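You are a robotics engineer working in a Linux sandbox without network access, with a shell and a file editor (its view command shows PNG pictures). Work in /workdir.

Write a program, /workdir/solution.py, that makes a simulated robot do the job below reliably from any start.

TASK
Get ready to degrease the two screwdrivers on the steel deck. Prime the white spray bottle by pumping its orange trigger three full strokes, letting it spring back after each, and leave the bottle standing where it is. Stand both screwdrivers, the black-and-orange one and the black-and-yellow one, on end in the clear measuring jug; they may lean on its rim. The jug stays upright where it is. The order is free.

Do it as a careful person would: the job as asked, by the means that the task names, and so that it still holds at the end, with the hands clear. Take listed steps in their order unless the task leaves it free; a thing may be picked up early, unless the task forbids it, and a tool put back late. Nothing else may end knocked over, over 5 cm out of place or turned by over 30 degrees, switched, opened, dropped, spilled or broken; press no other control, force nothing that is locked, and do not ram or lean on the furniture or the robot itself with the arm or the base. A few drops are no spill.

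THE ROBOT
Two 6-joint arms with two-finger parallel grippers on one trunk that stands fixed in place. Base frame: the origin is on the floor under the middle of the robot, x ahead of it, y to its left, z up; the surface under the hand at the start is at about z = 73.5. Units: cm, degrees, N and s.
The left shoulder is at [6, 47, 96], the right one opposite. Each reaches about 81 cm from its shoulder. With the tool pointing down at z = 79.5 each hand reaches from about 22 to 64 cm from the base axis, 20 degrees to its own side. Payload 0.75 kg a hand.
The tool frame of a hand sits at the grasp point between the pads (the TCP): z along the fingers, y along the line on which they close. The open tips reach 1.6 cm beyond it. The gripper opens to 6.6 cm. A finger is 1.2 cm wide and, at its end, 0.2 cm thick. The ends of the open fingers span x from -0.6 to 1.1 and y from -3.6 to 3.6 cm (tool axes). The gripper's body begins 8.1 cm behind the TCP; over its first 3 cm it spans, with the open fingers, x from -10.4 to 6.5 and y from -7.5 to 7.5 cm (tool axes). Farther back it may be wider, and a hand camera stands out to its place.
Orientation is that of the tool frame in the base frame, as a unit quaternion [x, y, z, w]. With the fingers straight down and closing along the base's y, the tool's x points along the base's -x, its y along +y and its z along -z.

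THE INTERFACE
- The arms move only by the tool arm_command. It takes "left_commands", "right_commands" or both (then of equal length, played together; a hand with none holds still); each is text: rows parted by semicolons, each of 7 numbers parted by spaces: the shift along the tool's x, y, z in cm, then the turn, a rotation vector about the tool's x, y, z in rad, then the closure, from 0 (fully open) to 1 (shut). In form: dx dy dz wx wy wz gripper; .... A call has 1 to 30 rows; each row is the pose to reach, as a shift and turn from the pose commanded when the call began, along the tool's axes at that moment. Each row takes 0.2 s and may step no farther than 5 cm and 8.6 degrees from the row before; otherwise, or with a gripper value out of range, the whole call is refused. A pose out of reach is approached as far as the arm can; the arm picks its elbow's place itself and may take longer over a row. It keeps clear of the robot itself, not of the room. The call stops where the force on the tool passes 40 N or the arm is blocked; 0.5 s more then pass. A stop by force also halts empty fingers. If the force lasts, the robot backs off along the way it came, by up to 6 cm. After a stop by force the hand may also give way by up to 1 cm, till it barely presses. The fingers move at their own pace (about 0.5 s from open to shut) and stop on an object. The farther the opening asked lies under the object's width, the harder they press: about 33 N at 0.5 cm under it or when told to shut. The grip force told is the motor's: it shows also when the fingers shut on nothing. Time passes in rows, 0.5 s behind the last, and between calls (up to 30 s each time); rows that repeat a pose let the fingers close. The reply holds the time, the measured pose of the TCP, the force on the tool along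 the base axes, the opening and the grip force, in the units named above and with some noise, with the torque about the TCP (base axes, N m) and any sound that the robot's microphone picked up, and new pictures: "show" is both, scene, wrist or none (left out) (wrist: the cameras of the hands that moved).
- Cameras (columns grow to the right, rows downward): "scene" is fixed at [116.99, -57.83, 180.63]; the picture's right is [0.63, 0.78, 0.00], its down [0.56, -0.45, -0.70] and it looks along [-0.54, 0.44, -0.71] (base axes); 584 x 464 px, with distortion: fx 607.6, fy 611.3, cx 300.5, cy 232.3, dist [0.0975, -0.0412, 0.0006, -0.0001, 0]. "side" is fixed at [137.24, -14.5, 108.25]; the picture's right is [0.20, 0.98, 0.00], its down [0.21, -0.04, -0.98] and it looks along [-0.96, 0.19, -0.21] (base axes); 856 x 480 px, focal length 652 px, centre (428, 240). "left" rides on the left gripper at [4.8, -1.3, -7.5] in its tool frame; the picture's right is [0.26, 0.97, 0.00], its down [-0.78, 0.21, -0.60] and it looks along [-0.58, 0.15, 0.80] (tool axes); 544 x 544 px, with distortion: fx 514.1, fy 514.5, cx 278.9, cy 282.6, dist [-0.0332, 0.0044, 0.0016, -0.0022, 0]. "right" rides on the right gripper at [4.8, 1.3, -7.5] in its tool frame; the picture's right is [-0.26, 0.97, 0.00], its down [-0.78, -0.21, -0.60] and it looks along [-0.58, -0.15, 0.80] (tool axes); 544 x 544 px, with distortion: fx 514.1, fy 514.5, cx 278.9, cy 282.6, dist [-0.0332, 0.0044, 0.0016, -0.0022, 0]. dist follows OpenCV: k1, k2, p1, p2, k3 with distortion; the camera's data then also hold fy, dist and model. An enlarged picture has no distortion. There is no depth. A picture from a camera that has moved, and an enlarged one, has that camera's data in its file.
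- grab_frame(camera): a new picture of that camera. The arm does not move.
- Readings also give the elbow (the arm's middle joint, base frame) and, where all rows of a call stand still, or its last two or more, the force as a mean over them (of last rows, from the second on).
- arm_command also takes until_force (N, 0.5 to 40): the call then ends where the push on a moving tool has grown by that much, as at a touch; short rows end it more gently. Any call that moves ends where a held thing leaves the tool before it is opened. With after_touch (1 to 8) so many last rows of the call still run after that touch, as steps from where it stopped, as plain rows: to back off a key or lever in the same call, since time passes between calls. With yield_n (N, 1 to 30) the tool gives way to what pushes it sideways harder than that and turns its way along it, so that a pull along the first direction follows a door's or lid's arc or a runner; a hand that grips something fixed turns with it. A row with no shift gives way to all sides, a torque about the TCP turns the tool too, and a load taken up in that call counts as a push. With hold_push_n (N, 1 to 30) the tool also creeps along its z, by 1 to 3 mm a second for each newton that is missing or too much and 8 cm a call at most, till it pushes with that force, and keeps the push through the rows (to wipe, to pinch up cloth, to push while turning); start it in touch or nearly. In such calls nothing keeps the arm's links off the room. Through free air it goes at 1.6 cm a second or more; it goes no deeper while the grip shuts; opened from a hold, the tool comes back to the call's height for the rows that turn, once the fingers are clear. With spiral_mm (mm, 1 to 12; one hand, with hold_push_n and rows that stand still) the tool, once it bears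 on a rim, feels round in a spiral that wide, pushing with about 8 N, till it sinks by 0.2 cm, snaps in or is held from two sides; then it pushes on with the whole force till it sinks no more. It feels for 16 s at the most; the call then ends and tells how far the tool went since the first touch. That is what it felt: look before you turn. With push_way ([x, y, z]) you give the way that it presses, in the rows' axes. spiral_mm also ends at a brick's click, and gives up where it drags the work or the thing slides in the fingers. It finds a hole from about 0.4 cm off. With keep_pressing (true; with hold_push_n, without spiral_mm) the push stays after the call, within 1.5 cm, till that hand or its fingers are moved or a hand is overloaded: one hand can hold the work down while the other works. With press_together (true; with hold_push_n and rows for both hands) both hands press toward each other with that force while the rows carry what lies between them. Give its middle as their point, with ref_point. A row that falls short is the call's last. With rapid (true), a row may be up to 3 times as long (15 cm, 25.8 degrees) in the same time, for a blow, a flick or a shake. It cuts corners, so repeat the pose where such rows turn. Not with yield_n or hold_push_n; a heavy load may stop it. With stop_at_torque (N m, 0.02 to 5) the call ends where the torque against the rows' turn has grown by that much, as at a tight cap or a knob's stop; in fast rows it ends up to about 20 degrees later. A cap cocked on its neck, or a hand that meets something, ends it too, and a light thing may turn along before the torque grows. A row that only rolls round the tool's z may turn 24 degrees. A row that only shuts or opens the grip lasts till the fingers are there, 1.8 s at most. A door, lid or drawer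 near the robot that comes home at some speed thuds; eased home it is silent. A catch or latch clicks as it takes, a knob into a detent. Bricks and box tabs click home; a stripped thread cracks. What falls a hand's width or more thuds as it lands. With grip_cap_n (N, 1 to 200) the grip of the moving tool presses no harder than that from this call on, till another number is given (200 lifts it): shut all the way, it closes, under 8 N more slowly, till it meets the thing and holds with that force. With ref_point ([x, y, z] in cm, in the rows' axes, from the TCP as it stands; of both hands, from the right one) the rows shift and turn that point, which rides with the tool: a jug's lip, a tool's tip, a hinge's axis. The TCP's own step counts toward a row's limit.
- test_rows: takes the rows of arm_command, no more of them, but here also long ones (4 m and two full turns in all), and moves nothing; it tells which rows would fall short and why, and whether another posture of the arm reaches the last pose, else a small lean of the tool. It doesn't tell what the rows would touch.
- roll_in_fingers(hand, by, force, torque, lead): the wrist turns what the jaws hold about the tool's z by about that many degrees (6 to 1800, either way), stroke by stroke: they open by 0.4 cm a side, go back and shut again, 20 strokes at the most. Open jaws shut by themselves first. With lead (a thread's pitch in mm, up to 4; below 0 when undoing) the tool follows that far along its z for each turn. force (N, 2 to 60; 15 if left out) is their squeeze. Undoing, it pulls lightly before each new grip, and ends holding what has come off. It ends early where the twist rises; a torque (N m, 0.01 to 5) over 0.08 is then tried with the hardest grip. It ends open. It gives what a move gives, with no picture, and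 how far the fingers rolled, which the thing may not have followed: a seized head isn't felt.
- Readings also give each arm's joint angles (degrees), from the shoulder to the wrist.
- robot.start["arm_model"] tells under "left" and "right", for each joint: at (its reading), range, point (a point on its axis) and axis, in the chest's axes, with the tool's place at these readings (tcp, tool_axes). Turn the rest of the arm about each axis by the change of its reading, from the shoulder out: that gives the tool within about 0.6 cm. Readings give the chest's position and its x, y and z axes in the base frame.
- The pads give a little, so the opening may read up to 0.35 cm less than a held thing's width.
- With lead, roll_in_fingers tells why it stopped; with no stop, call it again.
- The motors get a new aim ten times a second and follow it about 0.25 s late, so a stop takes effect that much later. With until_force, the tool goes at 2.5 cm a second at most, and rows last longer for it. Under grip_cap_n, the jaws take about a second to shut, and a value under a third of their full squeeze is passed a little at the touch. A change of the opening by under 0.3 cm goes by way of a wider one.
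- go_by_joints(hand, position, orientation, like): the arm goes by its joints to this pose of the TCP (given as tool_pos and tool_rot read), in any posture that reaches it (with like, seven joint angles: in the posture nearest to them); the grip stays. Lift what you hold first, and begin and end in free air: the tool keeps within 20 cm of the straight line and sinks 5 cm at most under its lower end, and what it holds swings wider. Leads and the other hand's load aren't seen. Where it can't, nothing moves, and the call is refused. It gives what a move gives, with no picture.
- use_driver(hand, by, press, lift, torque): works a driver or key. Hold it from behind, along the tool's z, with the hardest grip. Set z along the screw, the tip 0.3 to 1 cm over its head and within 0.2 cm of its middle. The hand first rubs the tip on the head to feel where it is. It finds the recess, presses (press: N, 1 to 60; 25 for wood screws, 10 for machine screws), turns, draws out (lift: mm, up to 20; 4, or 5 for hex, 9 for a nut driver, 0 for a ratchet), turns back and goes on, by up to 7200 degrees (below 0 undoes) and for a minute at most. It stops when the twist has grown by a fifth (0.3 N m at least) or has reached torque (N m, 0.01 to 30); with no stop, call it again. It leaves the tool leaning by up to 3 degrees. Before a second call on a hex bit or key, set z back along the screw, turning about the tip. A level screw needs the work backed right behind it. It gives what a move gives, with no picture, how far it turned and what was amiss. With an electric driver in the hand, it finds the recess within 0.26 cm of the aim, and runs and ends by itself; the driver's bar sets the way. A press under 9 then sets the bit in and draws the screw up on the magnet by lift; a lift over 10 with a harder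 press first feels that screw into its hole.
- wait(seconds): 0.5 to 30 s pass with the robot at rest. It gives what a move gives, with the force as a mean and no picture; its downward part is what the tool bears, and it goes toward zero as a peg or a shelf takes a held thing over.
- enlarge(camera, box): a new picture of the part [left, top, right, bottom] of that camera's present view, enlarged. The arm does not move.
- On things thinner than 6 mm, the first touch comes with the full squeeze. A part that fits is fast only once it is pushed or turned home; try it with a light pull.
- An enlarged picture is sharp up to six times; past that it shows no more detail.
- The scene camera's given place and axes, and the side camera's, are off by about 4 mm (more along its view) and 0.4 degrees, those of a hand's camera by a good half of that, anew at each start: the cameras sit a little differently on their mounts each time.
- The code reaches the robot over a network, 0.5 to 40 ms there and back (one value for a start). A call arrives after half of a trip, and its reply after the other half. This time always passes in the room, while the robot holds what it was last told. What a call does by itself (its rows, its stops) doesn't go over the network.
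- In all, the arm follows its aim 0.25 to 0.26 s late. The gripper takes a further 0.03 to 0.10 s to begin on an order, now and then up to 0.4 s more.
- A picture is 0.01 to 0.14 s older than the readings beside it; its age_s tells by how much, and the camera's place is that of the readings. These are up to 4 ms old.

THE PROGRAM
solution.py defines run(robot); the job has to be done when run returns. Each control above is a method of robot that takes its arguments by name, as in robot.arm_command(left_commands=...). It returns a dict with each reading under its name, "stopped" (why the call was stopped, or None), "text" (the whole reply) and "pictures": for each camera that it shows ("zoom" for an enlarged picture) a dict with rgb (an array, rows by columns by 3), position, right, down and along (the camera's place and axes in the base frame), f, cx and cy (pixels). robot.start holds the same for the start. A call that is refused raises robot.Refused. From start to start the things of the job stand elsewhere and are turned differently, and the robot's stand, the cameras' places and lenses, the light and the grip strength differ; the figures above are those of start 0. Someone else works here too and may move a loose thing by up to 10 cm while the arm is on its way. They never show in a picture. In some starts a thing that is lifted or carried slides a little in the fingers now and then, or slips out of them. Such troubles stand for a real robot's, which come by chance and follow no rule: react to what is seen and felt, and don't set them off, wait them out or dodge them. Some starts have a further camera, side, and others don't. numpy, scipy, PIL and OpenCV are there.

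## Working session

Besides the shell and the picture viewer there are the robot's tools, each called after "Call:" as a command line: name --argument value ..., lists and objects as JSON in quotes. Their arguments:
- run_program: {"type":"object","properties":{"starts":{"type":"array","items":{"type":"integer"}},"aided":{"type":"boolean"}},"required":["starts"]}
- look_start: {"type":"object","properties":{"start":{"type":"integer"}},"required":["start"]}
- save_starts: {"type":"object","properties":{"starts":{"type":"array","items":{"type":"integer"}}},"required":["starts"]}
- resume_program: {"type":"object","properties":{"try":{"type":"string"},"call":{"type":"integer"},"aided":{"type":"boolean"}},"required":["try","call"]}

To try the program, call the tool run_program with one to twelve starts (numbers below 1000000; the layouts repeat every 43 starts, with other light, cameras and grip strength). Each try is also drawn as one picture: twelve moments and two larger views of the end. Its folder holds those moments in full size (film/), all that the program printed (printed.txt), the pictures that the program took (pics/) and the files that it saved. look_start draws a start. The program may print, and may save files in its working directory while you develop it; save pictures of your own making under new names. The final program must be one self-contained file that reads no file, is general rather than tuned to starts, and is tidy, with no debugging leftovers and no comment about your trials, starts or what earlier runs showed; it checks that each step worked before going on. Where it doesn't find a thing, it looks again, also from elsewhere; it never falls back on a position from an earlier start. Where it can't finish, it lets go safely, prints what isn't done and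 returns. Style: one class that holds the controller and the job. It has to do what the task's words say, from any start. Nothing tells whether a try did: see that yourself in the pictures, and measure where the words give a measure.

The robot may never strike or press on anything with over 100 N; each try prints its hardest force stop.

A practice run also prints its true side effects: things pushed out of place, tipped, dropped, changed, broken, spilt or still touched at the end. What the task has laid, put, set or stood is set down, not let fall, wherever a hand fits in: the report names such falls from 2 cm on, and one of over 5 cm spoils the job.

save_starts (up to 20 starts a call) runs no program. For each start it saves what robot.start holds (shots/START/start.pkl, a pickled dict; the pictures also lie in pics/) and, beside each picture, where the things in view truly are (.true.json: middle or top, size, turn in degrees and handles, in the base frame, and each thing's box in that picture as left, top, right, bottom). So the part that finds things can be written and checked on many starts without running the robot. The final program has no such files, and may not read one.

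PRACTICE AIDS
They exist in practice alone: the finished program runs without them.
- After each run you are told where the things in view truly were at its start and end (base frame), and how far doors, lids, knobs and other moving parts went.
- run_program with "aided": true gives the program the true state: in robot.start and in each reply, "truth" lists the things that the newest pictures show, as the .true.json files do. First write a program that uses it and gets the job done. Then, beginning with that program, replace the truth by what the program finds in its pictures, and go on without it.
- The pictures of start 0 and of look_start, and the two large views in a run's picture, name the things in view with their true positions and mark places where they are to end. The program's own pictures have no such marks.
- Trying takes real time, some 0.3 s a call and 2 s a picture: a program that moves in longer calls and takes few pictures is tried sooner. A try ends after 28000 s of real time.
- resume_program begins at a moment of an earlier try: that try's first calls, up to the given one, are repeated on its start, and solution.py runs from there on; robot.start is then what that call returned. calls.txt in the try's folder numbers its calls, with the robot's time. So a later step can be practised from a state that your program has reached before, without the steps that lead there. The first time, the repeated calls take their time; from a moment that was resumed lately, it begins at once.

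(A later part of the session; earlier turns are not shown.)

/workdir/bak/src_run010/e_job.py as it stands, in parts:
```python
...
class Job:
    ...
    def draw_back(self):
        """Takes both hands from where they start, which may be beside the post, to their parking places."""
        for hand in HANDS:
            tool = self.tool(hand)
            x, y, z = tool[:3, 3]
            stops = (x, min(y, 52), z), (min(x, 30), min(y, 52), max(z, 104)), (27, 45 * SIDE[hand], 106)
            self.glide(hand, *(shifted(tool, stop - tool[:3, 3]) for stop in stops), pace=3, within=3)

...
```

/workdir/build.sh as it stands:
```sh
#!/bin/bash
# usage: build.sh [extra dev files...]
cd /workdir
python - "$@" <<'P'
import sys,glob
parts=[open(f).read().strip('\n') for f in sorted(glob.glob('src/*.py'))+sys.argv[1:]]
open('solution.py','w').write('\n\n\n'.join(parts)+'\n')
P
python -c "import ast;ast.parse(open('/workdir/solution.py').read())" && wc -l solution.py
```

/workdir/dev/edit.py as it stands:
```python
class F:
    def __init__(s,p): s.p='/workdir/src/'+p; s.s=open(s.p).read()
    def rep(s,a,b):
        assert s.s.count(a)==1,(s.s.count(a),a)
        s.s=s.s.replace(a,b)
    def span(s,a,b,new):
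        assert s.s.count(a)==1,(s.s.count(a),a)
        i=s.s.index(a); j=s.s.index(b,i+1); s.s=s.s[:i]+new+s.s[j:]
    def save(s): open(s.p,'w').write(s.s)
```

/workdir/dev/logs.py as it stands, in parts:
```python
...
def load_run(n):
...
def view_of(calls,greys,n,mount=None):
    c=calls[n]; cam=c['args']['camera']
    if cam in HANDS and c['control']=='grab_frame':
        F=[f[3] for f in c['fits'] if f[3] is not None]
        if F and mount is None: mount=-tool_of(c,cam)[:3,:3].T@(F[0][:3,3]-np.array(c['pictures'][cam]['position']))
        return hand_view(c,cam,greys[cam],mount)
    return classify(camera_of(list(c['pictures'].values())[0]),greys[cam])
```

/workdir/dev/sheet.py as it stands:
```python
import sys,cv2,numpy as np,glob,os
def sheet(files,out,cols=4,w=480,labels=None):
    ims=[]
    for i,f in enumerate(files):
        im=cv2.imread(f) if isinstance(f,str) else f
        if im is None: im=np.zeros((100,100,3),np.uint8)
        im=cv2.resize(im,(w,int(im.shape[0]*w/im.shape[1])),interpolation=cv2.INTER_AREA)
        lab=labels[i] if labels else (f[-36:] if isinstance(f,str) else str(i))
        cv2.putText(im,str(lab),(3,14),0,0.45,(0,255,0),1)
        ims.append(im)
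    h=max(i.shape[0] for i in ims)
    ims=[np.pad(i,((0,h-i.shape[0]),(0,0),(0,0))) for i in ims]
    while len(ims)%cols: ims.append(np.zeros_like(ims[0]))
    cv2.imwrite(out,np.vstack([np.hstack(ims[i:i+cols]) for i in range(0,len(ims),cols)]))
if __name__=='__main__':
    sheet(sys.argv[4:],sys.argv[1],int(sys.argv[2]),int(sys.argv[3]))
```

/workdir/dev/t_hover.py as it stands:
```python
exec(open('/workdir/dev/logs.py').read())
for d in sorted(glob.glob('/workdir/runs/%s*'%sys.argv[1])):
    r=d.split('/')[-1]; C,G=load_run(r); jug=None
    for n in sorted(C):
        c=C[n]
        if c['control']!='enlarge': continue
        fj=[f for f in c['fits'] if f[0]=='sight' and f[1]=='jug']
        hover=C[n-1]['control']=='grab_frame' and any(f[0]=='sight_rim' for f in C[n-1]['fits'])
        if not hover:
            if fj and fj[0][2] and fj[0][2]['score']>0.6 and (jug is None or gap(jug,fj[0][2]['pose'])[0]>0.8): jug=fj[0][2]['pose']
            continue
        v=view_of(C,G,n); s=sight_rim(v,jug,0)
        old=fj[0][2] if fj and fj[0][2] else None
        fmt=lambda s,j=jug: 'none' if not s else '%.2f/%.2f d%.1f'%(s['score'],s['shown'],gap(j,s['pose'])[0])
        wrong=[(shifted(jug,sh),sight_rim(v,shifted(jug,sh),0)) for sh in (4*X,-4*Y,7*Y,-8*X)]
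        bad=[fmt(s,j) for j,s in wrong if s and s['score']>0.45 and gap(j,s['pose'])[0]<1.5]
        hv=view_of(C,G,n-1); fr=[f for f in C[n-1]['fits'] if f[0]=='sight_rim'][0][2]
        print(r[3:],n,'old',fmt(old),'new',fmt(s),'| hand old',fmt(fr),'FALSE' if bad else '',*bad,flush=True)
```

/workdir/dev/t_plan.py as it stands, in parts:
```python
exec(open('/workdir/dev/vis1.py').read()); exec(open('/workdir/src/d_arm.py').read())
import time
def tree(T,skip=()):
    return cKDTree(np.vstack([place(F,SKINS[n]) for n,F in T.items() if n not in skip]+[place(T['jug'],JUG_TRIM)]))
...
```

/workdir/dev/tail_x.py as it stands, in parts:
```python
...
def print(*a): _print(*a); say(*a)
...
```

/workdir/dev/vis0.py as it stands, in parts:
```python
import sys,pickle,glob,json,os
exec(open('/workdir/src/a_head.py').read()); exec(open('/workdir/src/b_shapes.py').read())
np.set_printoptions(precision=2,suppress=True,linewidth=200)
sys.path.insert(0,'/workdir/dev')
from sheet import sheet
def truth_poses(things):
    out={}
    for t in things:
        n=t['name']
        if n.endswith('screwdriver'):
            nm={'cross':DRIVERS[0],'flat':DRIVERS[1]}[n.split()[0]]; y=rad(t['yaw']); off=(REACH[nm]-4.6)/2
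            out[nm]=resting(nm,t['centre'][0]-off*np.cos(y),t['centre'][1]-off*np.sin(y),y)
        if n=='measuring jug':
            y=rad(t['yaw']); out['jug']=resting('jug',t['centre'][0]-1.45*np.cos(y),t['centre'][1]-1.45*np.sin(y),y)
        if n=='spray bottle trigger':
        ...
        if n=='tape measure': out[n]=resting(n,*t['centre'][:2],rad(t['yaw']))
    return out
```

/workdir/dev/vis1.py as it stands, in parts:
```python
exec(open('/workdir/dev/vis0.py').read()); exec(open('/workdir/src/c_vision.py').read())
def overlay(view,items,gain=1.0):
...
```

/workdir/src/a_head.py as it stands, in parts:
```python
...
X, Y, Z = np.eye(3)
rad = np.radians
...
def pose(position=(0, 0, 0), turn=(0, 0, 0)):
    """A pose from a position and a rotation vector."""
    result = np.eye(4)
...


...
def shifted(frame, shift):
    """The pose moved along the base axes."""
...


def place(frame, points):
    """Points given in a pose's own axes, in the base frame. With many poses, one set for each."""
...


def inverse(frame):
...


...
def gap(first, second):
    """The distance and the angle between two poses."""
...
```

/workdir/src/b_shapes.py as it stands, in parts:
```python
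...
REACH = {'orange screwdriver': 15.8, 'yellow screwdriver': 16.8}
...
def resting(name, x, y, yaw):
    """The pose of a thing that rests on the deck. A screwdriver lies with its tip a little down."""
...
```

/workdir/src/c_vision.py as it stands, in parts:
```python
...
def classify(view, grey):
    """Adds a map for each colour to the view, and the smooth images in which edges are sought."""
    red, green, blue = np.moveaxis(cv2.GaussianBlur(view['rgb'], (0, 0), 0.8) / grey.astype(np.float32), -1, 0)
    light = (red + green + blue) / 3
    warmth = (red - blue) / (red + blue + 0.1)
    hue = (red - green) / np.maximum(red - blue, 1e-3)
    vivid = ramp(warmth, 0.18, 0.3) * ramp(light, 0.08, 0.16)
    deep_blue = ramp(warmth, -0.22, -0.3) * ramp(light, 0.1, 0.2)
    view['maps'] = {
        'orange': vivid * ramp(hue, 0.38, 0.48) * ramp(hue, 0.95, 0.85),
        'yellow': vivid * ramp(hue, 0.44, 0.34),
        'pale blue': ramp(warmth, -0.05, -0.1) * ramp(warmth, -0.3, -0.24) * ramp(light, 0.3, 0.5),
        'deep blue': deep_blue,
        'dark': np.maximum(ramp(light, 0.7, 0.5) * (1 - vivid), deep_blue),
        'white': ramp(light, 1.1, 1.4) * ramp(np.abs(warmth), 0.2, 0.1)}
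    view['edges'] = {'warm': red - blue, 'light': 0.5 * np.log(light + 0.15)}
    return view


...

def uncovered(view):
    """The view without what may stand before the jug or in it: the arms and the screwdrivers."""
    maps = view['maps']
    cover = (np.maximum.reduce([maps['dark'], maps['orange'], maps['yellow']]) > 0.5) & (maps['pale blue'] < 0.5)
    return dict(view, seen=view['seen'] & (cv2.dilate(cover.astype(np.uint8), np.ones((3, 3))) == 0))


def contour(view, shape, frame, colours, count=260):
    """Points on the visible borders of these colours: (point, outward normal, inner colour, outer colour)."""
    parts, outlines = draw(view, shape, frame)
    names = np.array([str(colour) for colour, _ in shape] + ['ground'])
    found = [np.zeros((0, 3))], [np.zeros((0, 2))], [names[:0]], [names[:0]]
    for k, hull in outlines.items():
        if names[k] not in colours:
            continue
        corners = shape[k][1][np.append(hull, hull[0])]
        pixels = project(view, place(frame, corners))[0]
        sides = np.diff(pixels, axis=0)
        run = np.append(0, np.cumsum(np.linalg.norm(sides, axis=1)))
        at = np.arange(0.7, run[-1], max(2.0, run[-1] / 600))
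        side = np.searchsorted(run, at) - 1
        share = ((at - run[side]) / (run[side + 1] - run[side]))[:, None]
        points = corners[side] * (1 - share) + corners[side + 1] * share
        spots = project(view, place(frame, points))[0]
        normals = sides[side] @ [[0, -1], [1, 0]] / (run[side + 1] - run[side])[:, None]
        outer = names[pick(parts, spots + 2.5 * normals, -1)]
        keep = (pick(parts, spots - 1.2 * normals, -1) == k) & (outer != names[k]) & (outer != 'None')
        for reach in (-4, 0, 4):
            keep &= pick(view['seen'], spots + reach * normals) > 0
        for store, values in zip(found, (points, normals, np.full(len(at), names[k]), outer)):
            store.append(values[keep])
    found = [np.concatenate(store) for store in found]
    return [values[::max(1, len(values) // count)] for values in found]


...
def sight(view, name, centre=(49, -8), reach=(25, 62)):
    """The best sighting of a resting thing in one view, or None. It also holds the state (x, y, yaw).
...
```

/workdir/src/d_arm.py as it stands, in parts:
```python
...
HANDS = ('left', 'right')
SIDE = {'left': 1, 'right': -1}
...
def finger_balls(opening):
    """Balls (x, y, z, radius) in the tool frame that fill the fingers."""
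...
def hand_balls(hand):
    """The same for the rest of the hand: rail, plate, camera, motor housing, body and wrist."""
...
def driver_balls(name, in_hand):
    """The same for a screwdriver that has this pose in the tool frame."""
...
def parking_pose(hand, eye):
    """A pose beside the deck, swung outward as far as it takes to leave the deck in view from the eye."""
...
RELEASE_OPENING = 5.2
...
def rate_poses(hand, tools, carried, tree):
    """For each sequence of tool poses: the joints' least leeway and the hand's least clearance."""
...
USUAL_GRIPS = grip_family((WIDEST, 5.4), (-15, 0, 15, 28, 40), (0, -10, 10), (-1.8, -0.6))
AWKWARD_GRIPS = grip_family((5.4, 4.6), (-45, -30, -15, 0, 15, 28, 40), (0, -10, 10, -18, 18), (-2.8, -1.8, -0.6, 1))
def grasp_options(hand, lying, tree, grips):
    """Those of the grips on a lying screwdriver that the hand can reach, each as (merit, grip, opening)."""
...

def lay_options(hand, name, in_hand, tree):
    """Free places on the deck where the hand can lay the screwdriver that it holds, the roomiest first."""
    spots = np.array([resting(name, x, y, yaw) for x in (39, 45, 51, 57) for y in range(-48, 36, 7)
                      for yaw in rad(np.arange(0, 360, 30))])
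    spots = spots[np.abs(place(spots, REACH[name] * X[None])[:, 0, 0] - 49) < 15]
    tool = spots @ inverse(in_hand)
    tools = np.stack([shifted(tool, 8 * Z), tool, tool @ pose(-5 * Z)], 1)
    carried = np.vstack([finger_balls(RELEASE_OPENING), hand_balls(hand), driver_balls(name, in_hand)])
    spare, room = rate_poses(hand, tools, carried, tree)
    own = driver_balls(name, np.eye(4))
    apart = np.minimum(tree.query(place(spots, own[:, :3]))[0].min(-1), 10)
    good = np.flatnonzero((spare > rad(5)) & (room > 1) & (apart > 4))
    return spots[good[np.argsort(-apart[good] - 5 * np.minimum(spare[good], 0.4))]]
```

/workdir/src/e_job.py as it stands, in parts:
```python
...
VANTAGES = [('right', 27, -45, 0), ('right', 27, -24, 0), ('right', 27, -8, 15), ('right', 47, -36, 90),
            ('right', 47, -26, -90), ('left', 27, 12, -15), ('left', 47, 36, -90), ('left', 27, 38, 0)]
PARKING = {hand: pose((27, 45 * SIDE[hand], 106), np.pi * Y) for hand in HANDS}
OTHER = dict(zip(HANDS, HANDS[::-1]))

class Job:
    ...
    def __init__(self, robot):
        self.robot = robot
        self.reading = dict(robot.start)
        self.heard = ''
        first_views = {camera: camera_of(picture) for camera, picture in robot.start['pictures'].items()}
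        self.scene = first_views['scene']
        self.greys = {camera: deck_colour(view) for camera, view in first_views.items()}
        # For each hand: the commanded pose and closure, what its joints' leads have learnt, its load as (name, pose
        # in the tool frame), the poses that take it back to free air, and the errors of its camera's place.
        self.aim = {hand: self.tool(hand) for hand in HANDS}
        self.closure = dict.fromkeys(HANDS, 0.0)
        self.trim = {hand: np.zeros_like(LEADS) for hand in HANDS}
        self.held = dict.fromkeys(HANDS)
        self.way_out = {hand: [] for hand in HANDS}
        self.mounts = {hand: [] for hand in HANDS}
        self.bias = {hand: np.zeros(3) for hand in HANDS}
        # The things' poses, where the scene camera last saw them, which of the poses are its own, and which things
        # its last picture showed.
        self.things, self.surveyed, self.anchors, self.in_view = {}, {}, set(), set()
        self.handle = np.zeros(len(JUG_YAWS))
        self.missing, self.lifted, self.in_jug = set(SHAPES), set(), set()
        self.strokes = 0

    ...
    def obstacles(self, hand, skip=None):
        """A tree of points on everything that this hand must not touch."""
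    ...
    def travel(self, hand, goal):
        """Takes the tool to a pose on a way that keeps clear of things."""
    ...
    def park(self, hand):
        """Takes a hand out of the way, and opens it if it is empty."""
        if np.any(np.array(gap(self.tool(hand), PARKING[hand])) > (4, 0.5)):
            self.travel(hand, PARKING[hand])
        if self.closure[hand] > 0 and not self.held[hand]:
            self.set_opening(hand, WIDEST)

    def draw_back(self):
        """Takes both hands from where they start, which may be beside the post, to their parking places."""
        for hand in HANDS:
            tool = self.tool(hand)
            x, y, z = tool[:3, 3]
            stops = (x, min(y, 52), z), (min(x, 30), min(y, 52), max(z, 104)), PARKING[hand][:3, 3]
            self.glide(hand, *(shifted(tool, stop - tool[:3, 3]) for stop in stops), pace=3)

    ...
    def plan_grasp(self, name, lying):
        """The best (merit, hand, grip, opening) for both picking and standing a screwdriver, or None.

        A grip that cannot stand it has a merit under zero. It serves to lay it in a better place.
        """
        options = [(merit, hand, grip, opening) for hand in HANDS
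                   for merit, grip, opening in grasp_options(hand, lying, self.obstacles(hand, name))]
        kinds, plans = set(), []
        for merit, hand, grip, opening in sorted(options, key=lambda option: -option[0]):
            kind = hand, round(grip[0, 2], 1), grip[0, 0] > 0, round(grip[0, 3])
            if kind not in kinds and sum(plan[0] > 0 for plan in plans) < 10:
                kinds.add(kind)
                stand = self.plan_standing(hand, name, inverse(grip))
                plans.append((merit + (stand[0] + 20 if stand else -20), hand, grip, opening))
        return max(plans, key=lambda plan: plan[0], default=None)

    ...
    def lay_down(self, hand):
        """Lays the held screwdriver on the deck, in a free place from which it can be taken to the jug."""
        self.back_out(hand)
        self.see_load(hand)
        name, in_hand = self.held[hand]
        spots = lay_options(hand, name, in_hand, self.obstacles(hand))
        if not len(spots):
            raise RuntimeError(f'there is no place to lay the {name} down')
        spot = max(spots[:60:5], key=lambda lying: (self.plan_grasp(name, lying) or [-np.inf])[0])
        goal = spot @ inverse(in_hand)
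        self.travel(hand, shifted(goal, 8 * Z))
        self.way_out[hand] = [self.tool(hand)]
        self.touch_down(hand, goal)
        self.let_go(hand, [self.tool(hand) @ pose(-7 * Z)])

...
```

View /workdir/v/s1.png

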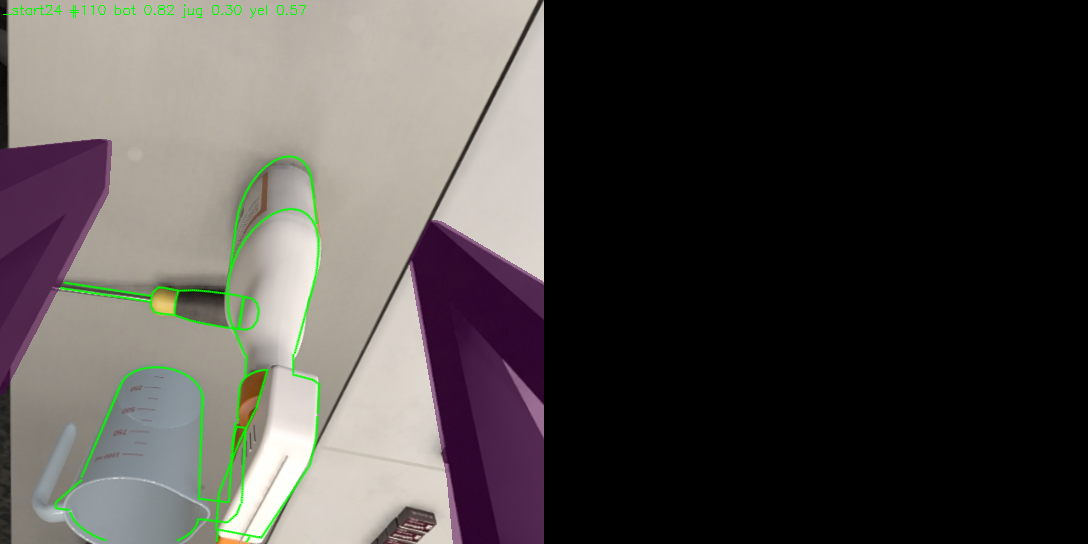

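```bash
cd /workdir && cat > dev/t_jug3.py <<'P'
exec(open('/workdir/dev/logs.py').read())
old_unc=uncovered
def new_unc(view):
    maps=view['maps']; light=np.exp(2*view['edges']['light'])-0.15
    glass=maps['pale blue']>0.5
    limit=min(0.6,0.75*np.median(light[glass])) if glass.any() else 0.6
    cover=((light<limit)|(np.maximum.reduce([maps['deep blue'],maps['orange'],maps['yellow']])>0.5))&~glass
    return dict(view, seen=view['seen'] & (cv2.dilate(cover.astype(np.uint8), np.ones((3, 3))) == 0))
rows=[]
for d in sorted(glob.glob('/workdir/runs/%s*'%sys.argv[1])):
    r=d.split('/')[-1]; C,G=load_run(r); true=None; k=0
    for n in sorted(C):
        c=C[n]
        for t in c['own'].get('truth') or []:
            if t['name']=='measuring jug': true=np.array(t['centre'][:2])-1.45*np.array([np.cos(rad(t['yaw'])),np.sin(rad(t['yaw']))])
        if c['control']!='grab_frame' or true is None: continue
        cam=c['args']['camera']
        if cam=='scene':
            k+=1
            if k%2: continue
        elif not any(f[0]=='sight' for f in c['fits']): continue
        v=view_of(C,G,n); uncovered=old_unc; a=sight(v,'jug'); uncovered=new_unc; b=sight(v,'jug')
        f=lambda s:(s['score'],s['shown'],np.linalg.norm(s['state'][:2]-true)) if s else (0,0,99)
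        rows.append((r,n,cam,*f(a),*f(b)))
for kind in ('scene','hand'):
    R=[x for x in rows if (x[2]=='scene')==(kind=='scene')]; A=np.array([x[3:] for x in R])
    print(kind,len(R)); lim=1.5 if kind=='scene' else 5
    for o,nm in ((0,'old'),(3,'new')):
        ok=(A[:,o]>0.55)&(A[:,o+1]>0.5)
        print('  ',nm,'true',(ok&(A[:,o+2]<lim)).sum(),'false',(ok&(A[:,o+2]>=lim)).sum())
    for x in R:
        a=x[3]>0.55 and x[4]>0.5; b=x[6]>0.55 and x[7]>0.5
        if a!=b or (b and x[8]>lim): print(x[:3],np.array(x[3:]))
P
(python3 dev/t_jug3.py 012 > /tmp/a.txt 2>&1 &  python3 dev/t_jug3.py 014 > /tmp/b.txt 2>&1; wait); cat /tmp/a.txt /tmp/b.txt
```

```text
scene 118
   old true 112 false 0
   new true 112 false 0
hand 89
   old true 14 false 0
   new true 17 false 0
('012_start3', 162, 'left') [ 0.23  0.88 14.87  0.62  0.82  0.4 ]
('012_start3', 332, 'left') [ 0.31  0.9  14.72  0.63  0.75  0.29]
('012_start3', 356, 'left') [ 0.22  0.93 14.57  0.64  0.8   0.23]
scene 132
   old true 117 false 0
   new true 117 false 0
hand 119
   old true 24 false 0
   new true 26 false 0
('014_start24', 110, 'left') [0.3  1.   3.15 0.82 1.   1.21]
('014_start24', 122, 'left') [0.15 1.   2.67 0.81 1.   1.13]
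```

```bash
cd /workdir && cat runs/014_start24/printed.txt | cut -c1-150; grep -l "no place" runs/*/printed.txt
```

```text
#21 searched ['bottle', 'jug', 'orange', 'yellow', 'tape m'] missing set()
#66 pick orange right m 31.0 way -1 tilt 0 roll 10 g -1.8 o 6.6
Trouble: the jug is not where it was.
  (at #99 in stand)
#112 searched ['jug'] missing {'jug', 'orange screwdriver'}
Trouble: the jug was not found.
  (at #112 in stand)
#124 searched ['jug'] missing {'jug', 'orange screwdriver'}
Trouble: the jug was not found.
  (at #124 in stand)
#162 pick yellow left m 22.6 way -1 tilt -15 roll 0 g -0.4 o 6.6
Trouble: the jug is not where it was.
  (at #190 in stand)
#202 searched ['jug'] missing {'yellow screwdriver'}
Trouble: the jug is not to be seen under the screwdriver.
  (at #208 in stand)
#221 searched ['jug'] missing {'yellow screwdriver'}
#261 searched ['yellow'] missing set()
#265 pick yellow left m 29.7 way -1 tilt 40 roll 7 g -3.0 o 6.6
Trouble: the left arm cannot follow a straight line there.
  (at #296 in stand)
#328 searched ['yellow'] missing set()
#342 searched ['bottle', 'jug', 'orange', 'yellow'] missing set()
#348 pick yellow left m 29.9 way -1 tilt 40 roll 0 g -2.5 o 6.6
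#360 STOP stopped in row 9 (left hand): the held thing left the tool; the commanded pose is now the measured one
Trouble: the left arm was stopped: stopped in row 9 (left hand): the held thing left the tool; the commanded pose is now the measured one.
  (at #360 in stand)
Trouble: the yellow screwdriver is not in the fingers.
  (at #360 in check_grip)
#382 searched ['yellow', 'jug'] missing set()
#382 pick yellow left m 30.0 way -1 tilt 40 roll 0 g -2.5 o 6.6
#395 slid [ 0.   0.1 -0.7] [ 0. 26.  0.]
Trouble: the left arm cannot follow a straight line there.
  (at #407 in stand)
Trouble: the left arm cannot follow a straight line there.
  (at #419 in stand)
Trouble: the left arm cannot follow a straight line there.
  (at #432 in stand)
Trouble: there is no place to lay the yellow screwdriver down.
  (at #433 in lay_down)
Trouble: there is no place to lay the yellow screwdriver down.
  (at #434 in lay_down)
#452 searched ['bottle', 'jug', 'orange', 'yellow'] missing {'yellow screwdriver'}
Trouble: the yellow screwdriver was not found.
  (at #452 in check_all)
#453 slid [1.2 0.  0.5] [ 0. -7. -0.]
Trouble: there is no place to lay the yellow screwdriver down.
  (at #453 in lay_down)
#455 slid [-0.6 -0.   0.7] [  0. -14.  -1.]
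#485 searched ['yellow'] missing set()
#491 pick yellow left m 29.4 way -1 tilt 40 roll 0 g -2.5 o 6.6
#548 searched ['bottle', 'jug', 'orange', 'yellow'] missing set()
Done.
runs/014_start24/printed.txt
```

```bash
cd /workdir && cat > /tmp/e2.py <<'P'
exec(open('/workdir/dev/edit.py').read())
f=F('c_vision.py')
f.rep('''    view['edges'] = {''','''    view['light'] = light
    view['edges'] = {''')
f.span('def uncovered(view):','def contour(','''def uncovered(view):
    """The view without what may stand before the jug or in it: the dark arms and the screwdrivers."""
    maps, light = view['maps'], view['light']
    clear = maps['pale blue'] > 0.5
    dark = light < (min(0.6, 0.75 * np.median(light[clear])) if clear.any() else 0.6)
    cover = (dark | (np.maximum.reduce([maps['deep blue'], maps['orange'], maps['yellow']]) > 0.5)) & ~clear
    return dict(view, seen=view['seen'] & (cv2.dilate(cover.astype(np.uint8), np.ones((3, 3))) == 0))


''')
f.save()
f=F('d_arm.py')
i=f.s.index('def lay_options(')
f.s=f.s[:i]+'''def lay_options(hand, name, in_hand, tree):
    """Free places on the deck for the screwdriver that the hand holds, the roomiest first, each as its pose and the
    tool's. Where the hand cannot lay it flat, one end goes down first."""
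    spots = np.array([resting(name, x, y, yaw) for x in (39, 45, 51, 57) for y in range(-48, 36, 7)
                      for yaw in rad(np.arange(0, 360, 30))])
    spots = spots[np.abs(place(spots, REACH[name] * X[None])[:, 0, 0] - 49) < 15]
    carried = np.vstack([finger_balls(RELEASE_OPENING), hand_balls(hand), driver_balls(name, in_hand)])
    apart = np.minimum(tree.query(place(spots, driver_balls(name, np.eye(4))[:, :3]))[0].min(-1), 10)
    for end, pitch in ((0, 0), (-4, -15), (REACH[name], 6), (REACH[name], 12)):
        tool = spots @ pose(end * X, rad(pitch) * Y) @ pose(-end * X) @ inverse(in_hand)
        spare, room = rate_poses(hand, np.stack([shifted(tool, 8 * Z), tool, tool @ pose(-5 * Z)], 1), carried, tree)
        good = np.flatnonzero((spare > rad(5)) & (room > 1) & (apart > 4))
        if len(good):
            return [(spots[k], tool[k]) for k in good[np.argsort(-apart[good] - 5 * np.minimum(spare[good], 0.4))]]
    return []
'''
f.save()
f=F('e_job.py')
f.rep('''('left', 27, 12, -15), ('left', 47, 36, -90), ('left', 27, 38, 0)]
PARKING = {hand: pose((27, 45 * SIDE[hand], 106), np.pi * Y) for hand in HANDS}
''','''('left', 27, 12, -15), ('left', 30, 8, -50), ('left', 47, 36, -90),
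            ('left', 27, 38, 0)]
''')
f.rep('''        self.greys = {''','''        self.parking = {hand: parking_pose(hand, self.scene['pose'][:3, 3]) for hand in HANDS}
        self.greys = {''')
f.rep('''gap(self.tool(hand), PARKING[hand])) > (4, 0.5)):
            self.travel(hand, PARKING[hand])''','''gap(self.tool(hand), self.parking[hand])) > (4, 0.5)):
            self.travel(hand, self.parking[hand])''')
f.rep('''which may be beside the post, to their parking places."""''','''which may be beside the post, to the deck's near corners."""''')
f.rep('''max(z, 104)), PARKING[hand][:3, 3]''','''max(z, 104)), (27, 45 * SIDE[hand], 106)''')
f.rep('''        options = [(merit, hand, grip, opening) for hand in HANDS
                   for merit, grip, opening in grasp_options(hand, lying, self.obstacles(hand, name))]
        kinds, plans = set(), []
''','''        options, kinds, plans = [], set(), []
        for grips in (USUAL_GRIPS, AWKWARD_GRIPS):
            if max((option[0] for option in options), default=0) < 2:
                options += [(merit, hand, grip, opening) for hand in HANDS
                            for merit, grip, opening in grasp_options(hand, lying, self.obstacles(hand, name), grips)]
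''')
f.rep('''sum(plan[0] > 0 for plan in plans) < 10:''','''len(plans) < 40 and sum(plan[0] > 0 for plan in plans) < 10:''')
f.rep('''        spots = lay_options(hand, name, in_hand, self.obstacles(hand))
        if not len(spots):
            raise RuntimeError(f'there is no place to lay the {name} down')
        spot = max(spots[:60:5], key=lambda lying: (self.plan_grasp(name, lying) or [-np.inf])[0])
        goal = spot @ inverse(in_hand)
''','''        options = lay_options(hand, name, in_hand, self.obstacles(hand))
        if not options:
            raise RuntimeError(f'there is no place to lay the {name} down')
        _, goal = max(options[:60:5], key=lambda option: (self.plan_grasp(name, option[0]) or [-np.inf])[0])
''')
f.save()
P
python3 /tmp/e2.py && ./build.sh && cat dev/t_plan.py
```

```text
1473 solution.py
exec(open('/workdir/dev/vis1.py').read()); exec(open('/workdir/src/d_arm.py').read())
import time
def tree(T,skip=()):
    return cKDTree(np.vstack([place(F,SKINS[n]) for n,F in T.items() if n not in skip]+[place(T['jug'],JUG_TRIM)]))
for s in map(int,sys.argv[1:]) if len(sys.argv)>1 else range(33):
    if s==6: continue
    d,T=load_start(s); eye=np.array(d['pictures']['scene']['position']); nb=None
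    for name in DRIVERS:
        t0=time.time(); tr=tree(T,[name])
        opts=sorted([(m,h,g,o) for h in HANDS for m,g,o in grasp_options(h,T[name],tr)],key=lambda o:-o[0])
        best=None; seen=[]
        for m,h,g,o in opts:
            key=(h,round(g[0,2],1),round(g[0,0]),round(g[0,3]))
            if key in seen: continue
            seen.append(key)
            if len(seen)>8: break
            st=stand_option(h,name,inverse(g),T['jug'],tr,nb,eye)
            if st and (best is None or m+st[0]>best[0]): best=(m+st[0],m,h,g,o,st)
        if best is None: print(s,name,'NONE',len(opts)); continue
        _,m,h,g,o,st=best
        D=standing(name,T['jug'],st[1],st[2],0.5)@turned(X,st[3]); tool=D@g
        car=np.vstack([finger_balls(o),hand_balls(h)])
        qg=joints_for(h,T[name]@g); qs=joints_for(h,tool)
        cg=clearance(*arm_balls(h,qg,car),tr,DECK-9); cs=clearance(*arm_balls(h,qs,np.vstack([finger_balls(5.2),hand_balls(h)])),tr)
        t1=time.time()
        r=route(h,joints_for(h,shifted(T[name]@g,8*Z)),joints_for(h,shifted(tool,HOVER*Z)),np.vstack([finger_balls(3.2),hand_balls(h),driver_balls(name,inverse(g))]),tr)
        print(s,name[0],h[0],'m %.1f %.1f'%(m,st[0]),'way %d tilt %d roll %d g %.1f o %.1f'%(np.sign(g[0,0]),np.degrees(np.arcsin(g[0,2])),np.degrees(np.arcsin(g[1,2])),g[0,3],o),'c %.1f %.1f'%(cg,cs),'side %d az %d pitch %d'%(np.degrees(st[2]),np.degrees(heading(tool[:3,2])),np.degrees(np.arcsin(-tool[2,2]))),np.degrees(qg).astype(int),np.degrees(qs).astype(int),r and len(r),'%.1f %.1f'%(t1-t0,time.time()-t1))
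        T[name]=standing(name,T['jug'],st[1],st[2]); nb=cKDTree(place(T[name],SKINS[name]))
```

```bash
cd /workdir && sed -i 's/grasp_options(h,T\[name\],tr)/grasp_options(h,T[name],tr,USUAL_GRIPS)/; 1s/.*/exec(open("\/workdir\/dev\/logs.py").read())/' dev/t_plan.py && (python3 dev/t_plan.py | cut -c1-170 > /tmp/a.txt & python3 dev/t_hover.py 014 > /tmp/b.txt; wait); cat /tmp/a.txt; awk '{print}' /tmp/b.txt | cut -c1-110 | awk '{s=$7; split(s,a,"/"); if (a[1]<0.7 || /FALSE/) print}' | head -20; wc -l /tmp/b.txt
```

```text
0 o r m 4.9 7.4 way 1 tilt 0 roll 0 g -1.8 o 6.6 c 5.9 1.4 side 270 az 0 pitch 5 [13 50 69  0 57  3] [  53   43   90 -113   59  154] 3 1.2 0.2
0 y r m 6.2 8.7 way -1 tilt 15 roll 0 g -2.0 o 6.6 c 6.0 2.7 side 119 az 12 pitch 4 [ 30  34 102  18  39 -80] [  58   44   85 -118   54  -55] 3 1.2 0.2
1 o r m 6.2 8.7 way -1 tilt 15 roll 0 g -2.0 o 6.6 c 6.0 2.3 side 0 az -31 pitch 31 [ 16  33 103 -17  44 106] [ 44  41  73 -65  65 -77] 3 1.7 0.3
1 y r m 6.2 8.4 way -1 tilt 15 roll 0 g -2.0 o 6.6 c 6.0 2.8 side 150 az 85 pitch 27 [ 56  45  78  -7  65 152] [14 29 96 76 59 50] 4 1.4 0.3
2 o r m 5.5 8.9 way -1 tilt 15 roll 0 g -2.0 o 6.6 c 6.0 2.4 side 59 az 74 pitch 31 [  14   49   72    8   68 -144] [28 41 73 70 40 85] 4 1.3 0.3
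2 y l m 5.8 7.7 way -1 tilt 27 roll 0 g -2.2 o 6.6 c 4.5 2.9 side 150 az -18 pitch 14 [-51  50  72 -25  39  57] [-61  49  68  99  42  53] 3 0.8 0.3
3 o r m 3.2 5.4 way -1 tilt -15 roll 9 g -1.6 o 6.6 c 2.8 0.8 side 180 az 24 pitch -27 [ 20  64  42   2  52 141] [  46   58   88 -160   86  -24] 2 0.3 0.2
3 y r m 5.2 7.3 way -1 tilt 15 roll -9 g -2.1 o 6.6 c 3.5 2.3 side 300 az 56 pitch 2 [ 50  48  74   1  41 -44] [ 23  43  90 134  50  42] 3 0.6 0.2
4 o r m 6.2 8.9 way -1 tilt 15 roll 0 g -2.0 o 6.6 c 6.0 2.4 side 0 az -14 pitch 31 [ 15  37  97 -15  49 114] [ 41  34  87 -74  47 -72] 3 1.1 0.2
4 y r m 4.9 7.7 way 1 tilt 0 roll 0 g -1.8 o 6.6 c 4.3 2.3 side 119 az 14 pitch 1 [48 50 69  0 57 -4] [  45   33  114 -144   61  145] 3 1.3 0.3
5 o r m 4.2 7.4 way 1 tilt 0 roll 0 g -1.8 o 6.6 c 5.3 1.4 side 180 az 103 pitch 9 [21 56 56  0 64  9] [  21   50   73   86   78 -135] 4 1.0 0.2
5 y l m 5.8 2.7 way -1 tilt 15 roll 0 g -2.0 o 6.6 c 6.0 0.3 side 119 az -59 pitch -3 [-49  47  75 -14  53  76] [ -43   48   85 -158   49  -15] 3 0.7 0.3
7 o r m 5.1 8.9 way -1 tilt 15 roll 0 g -2.0 o 6.6 c 6.0 2.4 side 90 az 75 pitch 31 [   9   39   92    3   60 -166] [16 39 77 70 51 80] 3 1.1 0.2
7 y r m 6.2 8.8 way -1 tilt 15 roll 0 g -2.0 o 6.6 c 6.0 2.7 side 239 az 87 pitch 4 [ 37  28 114  20  32 -78] [ 3 46 82 90 83 38] 4 1.3 0.4
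8 o r m 5.5 8.9 way -1 tilt 15 roll 0 g -2.0 o 6.6 c 6.0 2.4 side 59 az 74 pitch 31 [ 10  18 135  29  22 -90] [25 42 72 69 43 84] 3 1.2 0.2
8 y r m 5.3 8.3 way -1 tilt 0 roll 0 g -1.8 o 6.6 c 5.5 2.5 side 270 az 0 pitch 5 [ 58  54  61   2  62 127] [  45   36  102 -123   57  -17] 4 0.9 0.4
9 o r m 6.2 8.1 way -1 tilt 15 roll 0 g -2.0 o 6.6 c 4.0 1.9 side 180 az 70 pitch 16 [26 36 99 -9 33 32] [ 37  50  67 104  32  46] 3 0.4 0.2
9 y l m 5.7 -0.7 way -1 tilt -15 roll 0 g -1.6 o 6.6 c 4.0 0.4 side 180 az -14 pitch -31 [-49  45  80  17  41 128] [-50  64  73 149  86  20] 5 1.0 0.1
10 o r m 6.0 8.8 way -1 tilt 15 roll 0 g -2.0 o 6.6 c 2.9 2.4 side 59 az 74 pitch 31 [  15   36   98    6   56 -157] [19 36 82 73 46 75] 4 1.5 0.3
10 y r m 5.0 5.8 way -1 tilt -15 roll 0 g -1.6 o 6.6 c 5.3 1.4 side 150 az 4 pitch -24 [ 52  57  57  12  51 139] [  48   51  102 -140   95  -31] 4 0.6 0.3
11 o r m 5.9 8.4 way -1 tilt 15 roll 0 g -2.0 o 6.6 c 4.3 2.1 side 300 az 4 pitch 27 [  8  52  64  14  62 -93] [ 46  41  76 -80  37 -67] 4 0.9 0.2
11 y r m 5.0 7.2 way -1 tilt 0 roll -10 g -1.8 o 6.6 c 3.2 1.6 side 150 az 26 pitch -13 [ 49  50  69  -4  50 -83] [  50   50   92 -154   69  -24] 4 0.9 0.3
12 o r m 6.2 8.6 way -1 tilt 15 roll 0 g -2.0 o 6.6 c 3.2 2.2 side 119 az 72 pitch 29 [ -11   41   88   15   54 -111] [31 41 75 74 35 77] 3 1.3 0.3
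12 y r m 6.2 8.8 way -1 tilt 15 roll 0 g -2.0 o 6.6 c 6.0 2.7 side 270 az 74 pitch -1 [ 50  33 103 -13  49 132] [ 18  47  86 115  67  38] 3 1.2 0.2
13 o r m 6.2 8.8 way -1 tilt 15 roll 0 g -2.0 o 6.6 c 5.8 2.4 side 0 az 14 pitch 31 [ 17  36  98  11  34 -41] [ 49  42  71 -69  31 -95] 3 1.0 0.2
13 y l m 6.2 8.6 way -1 tilt 15 roll 0 g -2.0 o 6.6 c 5.4 2.8 side 210 az -26 pitch 11 [-60  49  71  -3  46  14] [-60  45  78 116  38  66] 3 1.1 0.2
14 o r m 5.0 9.1 way -1 tilt 15 roll -9 g -2.1 o 6.6 c 2.4 2.5 side 29 az 10 pitch 31 [ 28  36  98 -22  42  49] [ 45  38  80 -75  30 -86] 3 1.2 0.2
14 y l m 5.8 8.2 way -1 tilt 27 roll 0 g -2.2 o 6.6 c 3.2 3.3 side 180 az -29 pitch 11 [-44  37  99 -37  28  74] [-60  52  64 111  33  60] 3 0.6 0.3
15 o r m 6.1 7.8 way -1 tilt 0 roll 0 g -1.8 o 6.6 c 5.6 1.7 side 270 az 0 pitch 5 [  32   45   79   -1   53 -139] [  50   48   79 -112   55  -31] 4 1.0 0.3
15 y r m 5.7 8.7 way -1 tilt 27 roll 0 g -2.2 o 6.6 c 2.4 3.1 side 119 az 9 pitch 17 [ 39  47  78  32  49 -90] [ 56  48  68 -92  43 -83] 3 0.9 0.2
16 o r m 6.2 8.8 way -1 tilt 15 roll 0 g -2.0 o 6.6 c 3.5 2.2 side 59 az 60 pitch 33 [ 12  32 107 -18  34  69] [21 33 87 76 32 82] 3 1.2 0.1
16 y r m 6.2 7.3 way -1 tilt 15 roll 0 g -2.0 o 6.6 c 3.6 2.7 side 239 az 87 pitch 4 [ 54  35 101  -9  53 147] [ 4 43 88 91 81 34] 3 1.3 0.3
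17 orange screwdriver NONE 2
17 y r m 6.1 9.1 way -1 tilt 0 roll 0 g -1.8 o 6.6 c 3.6 2.6 side 150 az 59 pitch 5 [  29   49   71   -1   57 -136] [ 25  45  84 129  45  21] 3 0.8 0.2
18 o r m 5.3 8.9 way -1 tilt 15 roll 0 g -2.0 o 6.6 c 5.8 2.4 side 330 az -15 pitch 31 [  -7   51   66   10   69 -130] [ 39  36  84 -73  47 -78] 4 1.6 0.2
18 y r m 5.0 8.3 way -1 tilt 0 roll -10 g -1.8 o 6.6 c 3.1 2.4 side 180 az -21 pitch -12 [  30   32  106    6   31 -127] [  52   48   95 -110   90  -23] 3 1.2 0.3
19 o r m 3.7 5.5 way 1 tilt -15 roll 0 g -1.6 o 6.6 c 5.2 0.4 side 119 az 33 pitch -8 [23 57 55 -1 49  5] [  54   45  102 -157   68  152] 3 0.5 0.2
19 y r m 5.7 7.0 way -1 tilt 0 roll 0 g -1.8 o 6.6 c 2.5 1.5 side 239 az 91 pitch -10 [ 56  43  83   1  50 151] [ 22  47  94 113  85  21] 4 0.9 0.3
20 o r m 5.3 7.8 way -1 tilt 0 roll 0 g -1.8 o 6.6 c 1.9 1.7 side 150 az 59 pitch 5 [  2  43  83  -1  55 -35] [ 20  43  91 126  51  19] 3 1.0 0.3
20 y r m 5.9 8.7 way -1 tilt 15 roll 0 g -2.0 o 6.6 c 6.0 2.5 side 300 az 61 pitch 1 [ 46  31 109  -3  27  10] [ 10  49  78 114  59  56] 4 1.1 0.3
21 o r m 4.1 7.8 way 1 tilt 15 roll 0 g -2.0 o 6.6 c 3.6 1.5 side 270 az 90 pitch -3 [ 7 58 53  1 80  6] [  -1   44   96   90   93 -141] 4 1.0 0.3
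21 y r m 5.3 6.2 way -1 tilt 27 roll 0 g -2.2 o 6.6 c 6.0 3.1 side 90 az -47 pitch 12 [  13   20  138   70   23 -128] [ 55  48  71 -72  94 -64] 4 1.4 0.3
22 o r m 6.2 8.9 way -1 tilt 15 roll 0 g -2.0 o 6.6 c 6.0 2.4 side 330 az -15 pitch 31 [ 19  38  94 -14  53 123] [ 48  32  90 -73  53 -72] 3 1.5 0.2
22 y r m 5.0 8.5 way -1 tilt 15 roll 9 g -2.1 o 6.6 c 3.9 2.9 side 180 az 91 pitch 9 [ 57  47  76 -17  62 156] [ 14  33 104  93  73  26] 3 1.1 0.3
23 o r m 6.1 7.8 way -1 tilt 0 roll 0 g -1.8 o 6.6 c 3.3 1.7 side 180 az 89 pitch 5 [ 18  23 125   1  33  17] [18 50 76 96 71 38] 3 1.2 0.3
23 y r m 6.1 6.5 way -1 tilt 0 roll 0 g -1.8 o 6.6 c 4.7 1.9 side 270 az 58 pitch -15 [ 36  21 128   0  32  10] [ 18  51  91 140  76  32] 3 1.1 0.2
24 o r m 5.6 7.8 way -1 tilt 0 roll 0 g -1.8 o 6.6 c 5.8 1.7 side 210 az 119 pitch 5 [ 26  51  66   1  59 142] [26 49 76 83 88 37] 4 1.1 0.2
24 y l m 2.5 0.7 way -1 tilt -15 roll 0 g -0.4 o 6.6 c 0.7 0.2 side 119 az -42 pitch -32 [-45  50  71  18  49 114] [-55  60  90 169  94   0] 4 0.2 0.5
25 o r m 4.5 9.0 way -1 tilt 15 roll -9 g -2.1 o 6.6 c 4.0 2.3 side 0 az -5 pitch 32 [ 28  18 136 -38  23  63] [ 41  33  88 -74  39 -80] 4 1.3 0.2
25 y r m 6.1 6.5 way -1 tilt 0 roll 0 g -1.8 o 6.6 c 4.2 2.3 side 210 az -44 pitch 1 [ 46  38  94  -2  48 -59] [ 53  50  76 -83  95 -36] 3 1.2 0.2
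26 o r m 5.9 8.7 way -1 tilt 27 roll 0 g -2.2 o 6.6 c 6.0 2.3 side 210 az 0 pitch 11 [ 46  40  94 -37  40  93] [  56   47   76 -100   54  -53] 3 0.6 0.1
26 y r m 5.3 5.6 way -1 tilt 15 roll 0 g -2.0 o 6.6 c 5.1 2.5 side 330 az 78 pitch 9 [ 53  58  52  11  61 -61] [22 61 48 91 55 90] 4 0.7 0.3
27 o r m 6.1 7.5 way -1 tilt 0 roll 0 g -1.8 o 6.6 c 5.9 1.5 side 270 az 58 pitch -10 [ 14  50  69   1  58 138] [ 24  48  96 144  71  32] 3 0.8 0.2
27 y l m 5.8 8.7 way -1 tilt 27 roll 0 g -2.2 o 6.6 c 5.9 3.2 side 119 az -17 pitch 12 [-53  50  72 -18  34  37] [-57  47  72 106  41  50] 3 0.9 0.2
28 o r m 3.5 7.9 way -1 tilt 0 roll -10 g -1.8 o 6.6 c 2.9 1.8 side 239 az -34 pitch 7 [ 12  42  84  13  51 166] [ 52  41  92 -86  82 -30] 3 1.0 0.2
28 y r m 5.5 8.8 way -1 tilt 15 roll 0 g -2.0 o 6.6 c 5.3 2.8 side 90 az -3 pitch 8 [ 64  56  56 -13  64  84] [  53   36  100 -109   61  -56] 3 0.7 0.1
29 o r m 5.0 7.9 way -1 tilt 0 roll 10 g -1.8 o 6.6 c 2.5 1.8 side 270 az -8 pitch 8 [  4  35 100   5  53 -55] [  58   34  107 -102   69  -23] 4 1.6 0.3
29 y r m 5.9 8.7 way -1 tilt 15 roll 0 g -2.0 o 6.6 c 3.6 2.8 side 119 az 26 pitch 8 [ 44  28 115  15  26 -47] [  55   28  117 -142   52  -35] 4 1.8 0.3
30 o r m 2.7 6.0 way -1 tilt -15 roll 0 g -1.6 o 6.6 c 0.5 0.5 side 150 az 63 pitch -8 [  33   38   95  -13   29 -146] [ 34  42 109 150  73  -1] 3 1.0 0.4
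30 y r m 5.9 8.7 way -1 tilt 27 roll 0 g -2.2 o 6.6 c 2.7 3.3 side 300 az 90 pitch 11 [ 43  34 106  43  30 -88] [15 43 83 89 71 57] 4 1.6 0.2
31 o r m 4.8 7.8 way -1 tilt 0 roll 0 g -1.8 o 6.6 c 3.4 1.7 side 150 az 59 pitch 5 [  3  55  59   1  63 134] [ 13  33 112 125  61  11] 3 1.1 0.2
31 y r m 6.2 8.2 way -1 tilt 15 roll 0 g -2.0 o 6.6 c 5.2 2.6 side 300 az 61 pitch 1 [ 44  45  79 -10  62 134] [  1  40  99 112  69  47] 4 1.2 0.2
32 o r m 6.1 7.8 way -1 tilt 0 roll 0 g -1.8 o 6.6 c 2.6 1.7 side 270 az 0 pitch 5 [ -7  38  94  -1  49 -32] [  28   28  124 -147   60    1] 3 1.2 0.2
32 y r m 6.2 8.7 way -1 tilt 15 roll 0 g -2.0 o 6.6 c 6.0 2.7 side 119 az 12 pitch 4 [ 35  28 115  21  33 -87] [  36   27  124 -151   59  -26] 3 1.2 0.2
69 /tmp/b.txt
```

```bash
cd /workdir && ./build.sh dev/tail.py
```

```text
1567 solution.py
```

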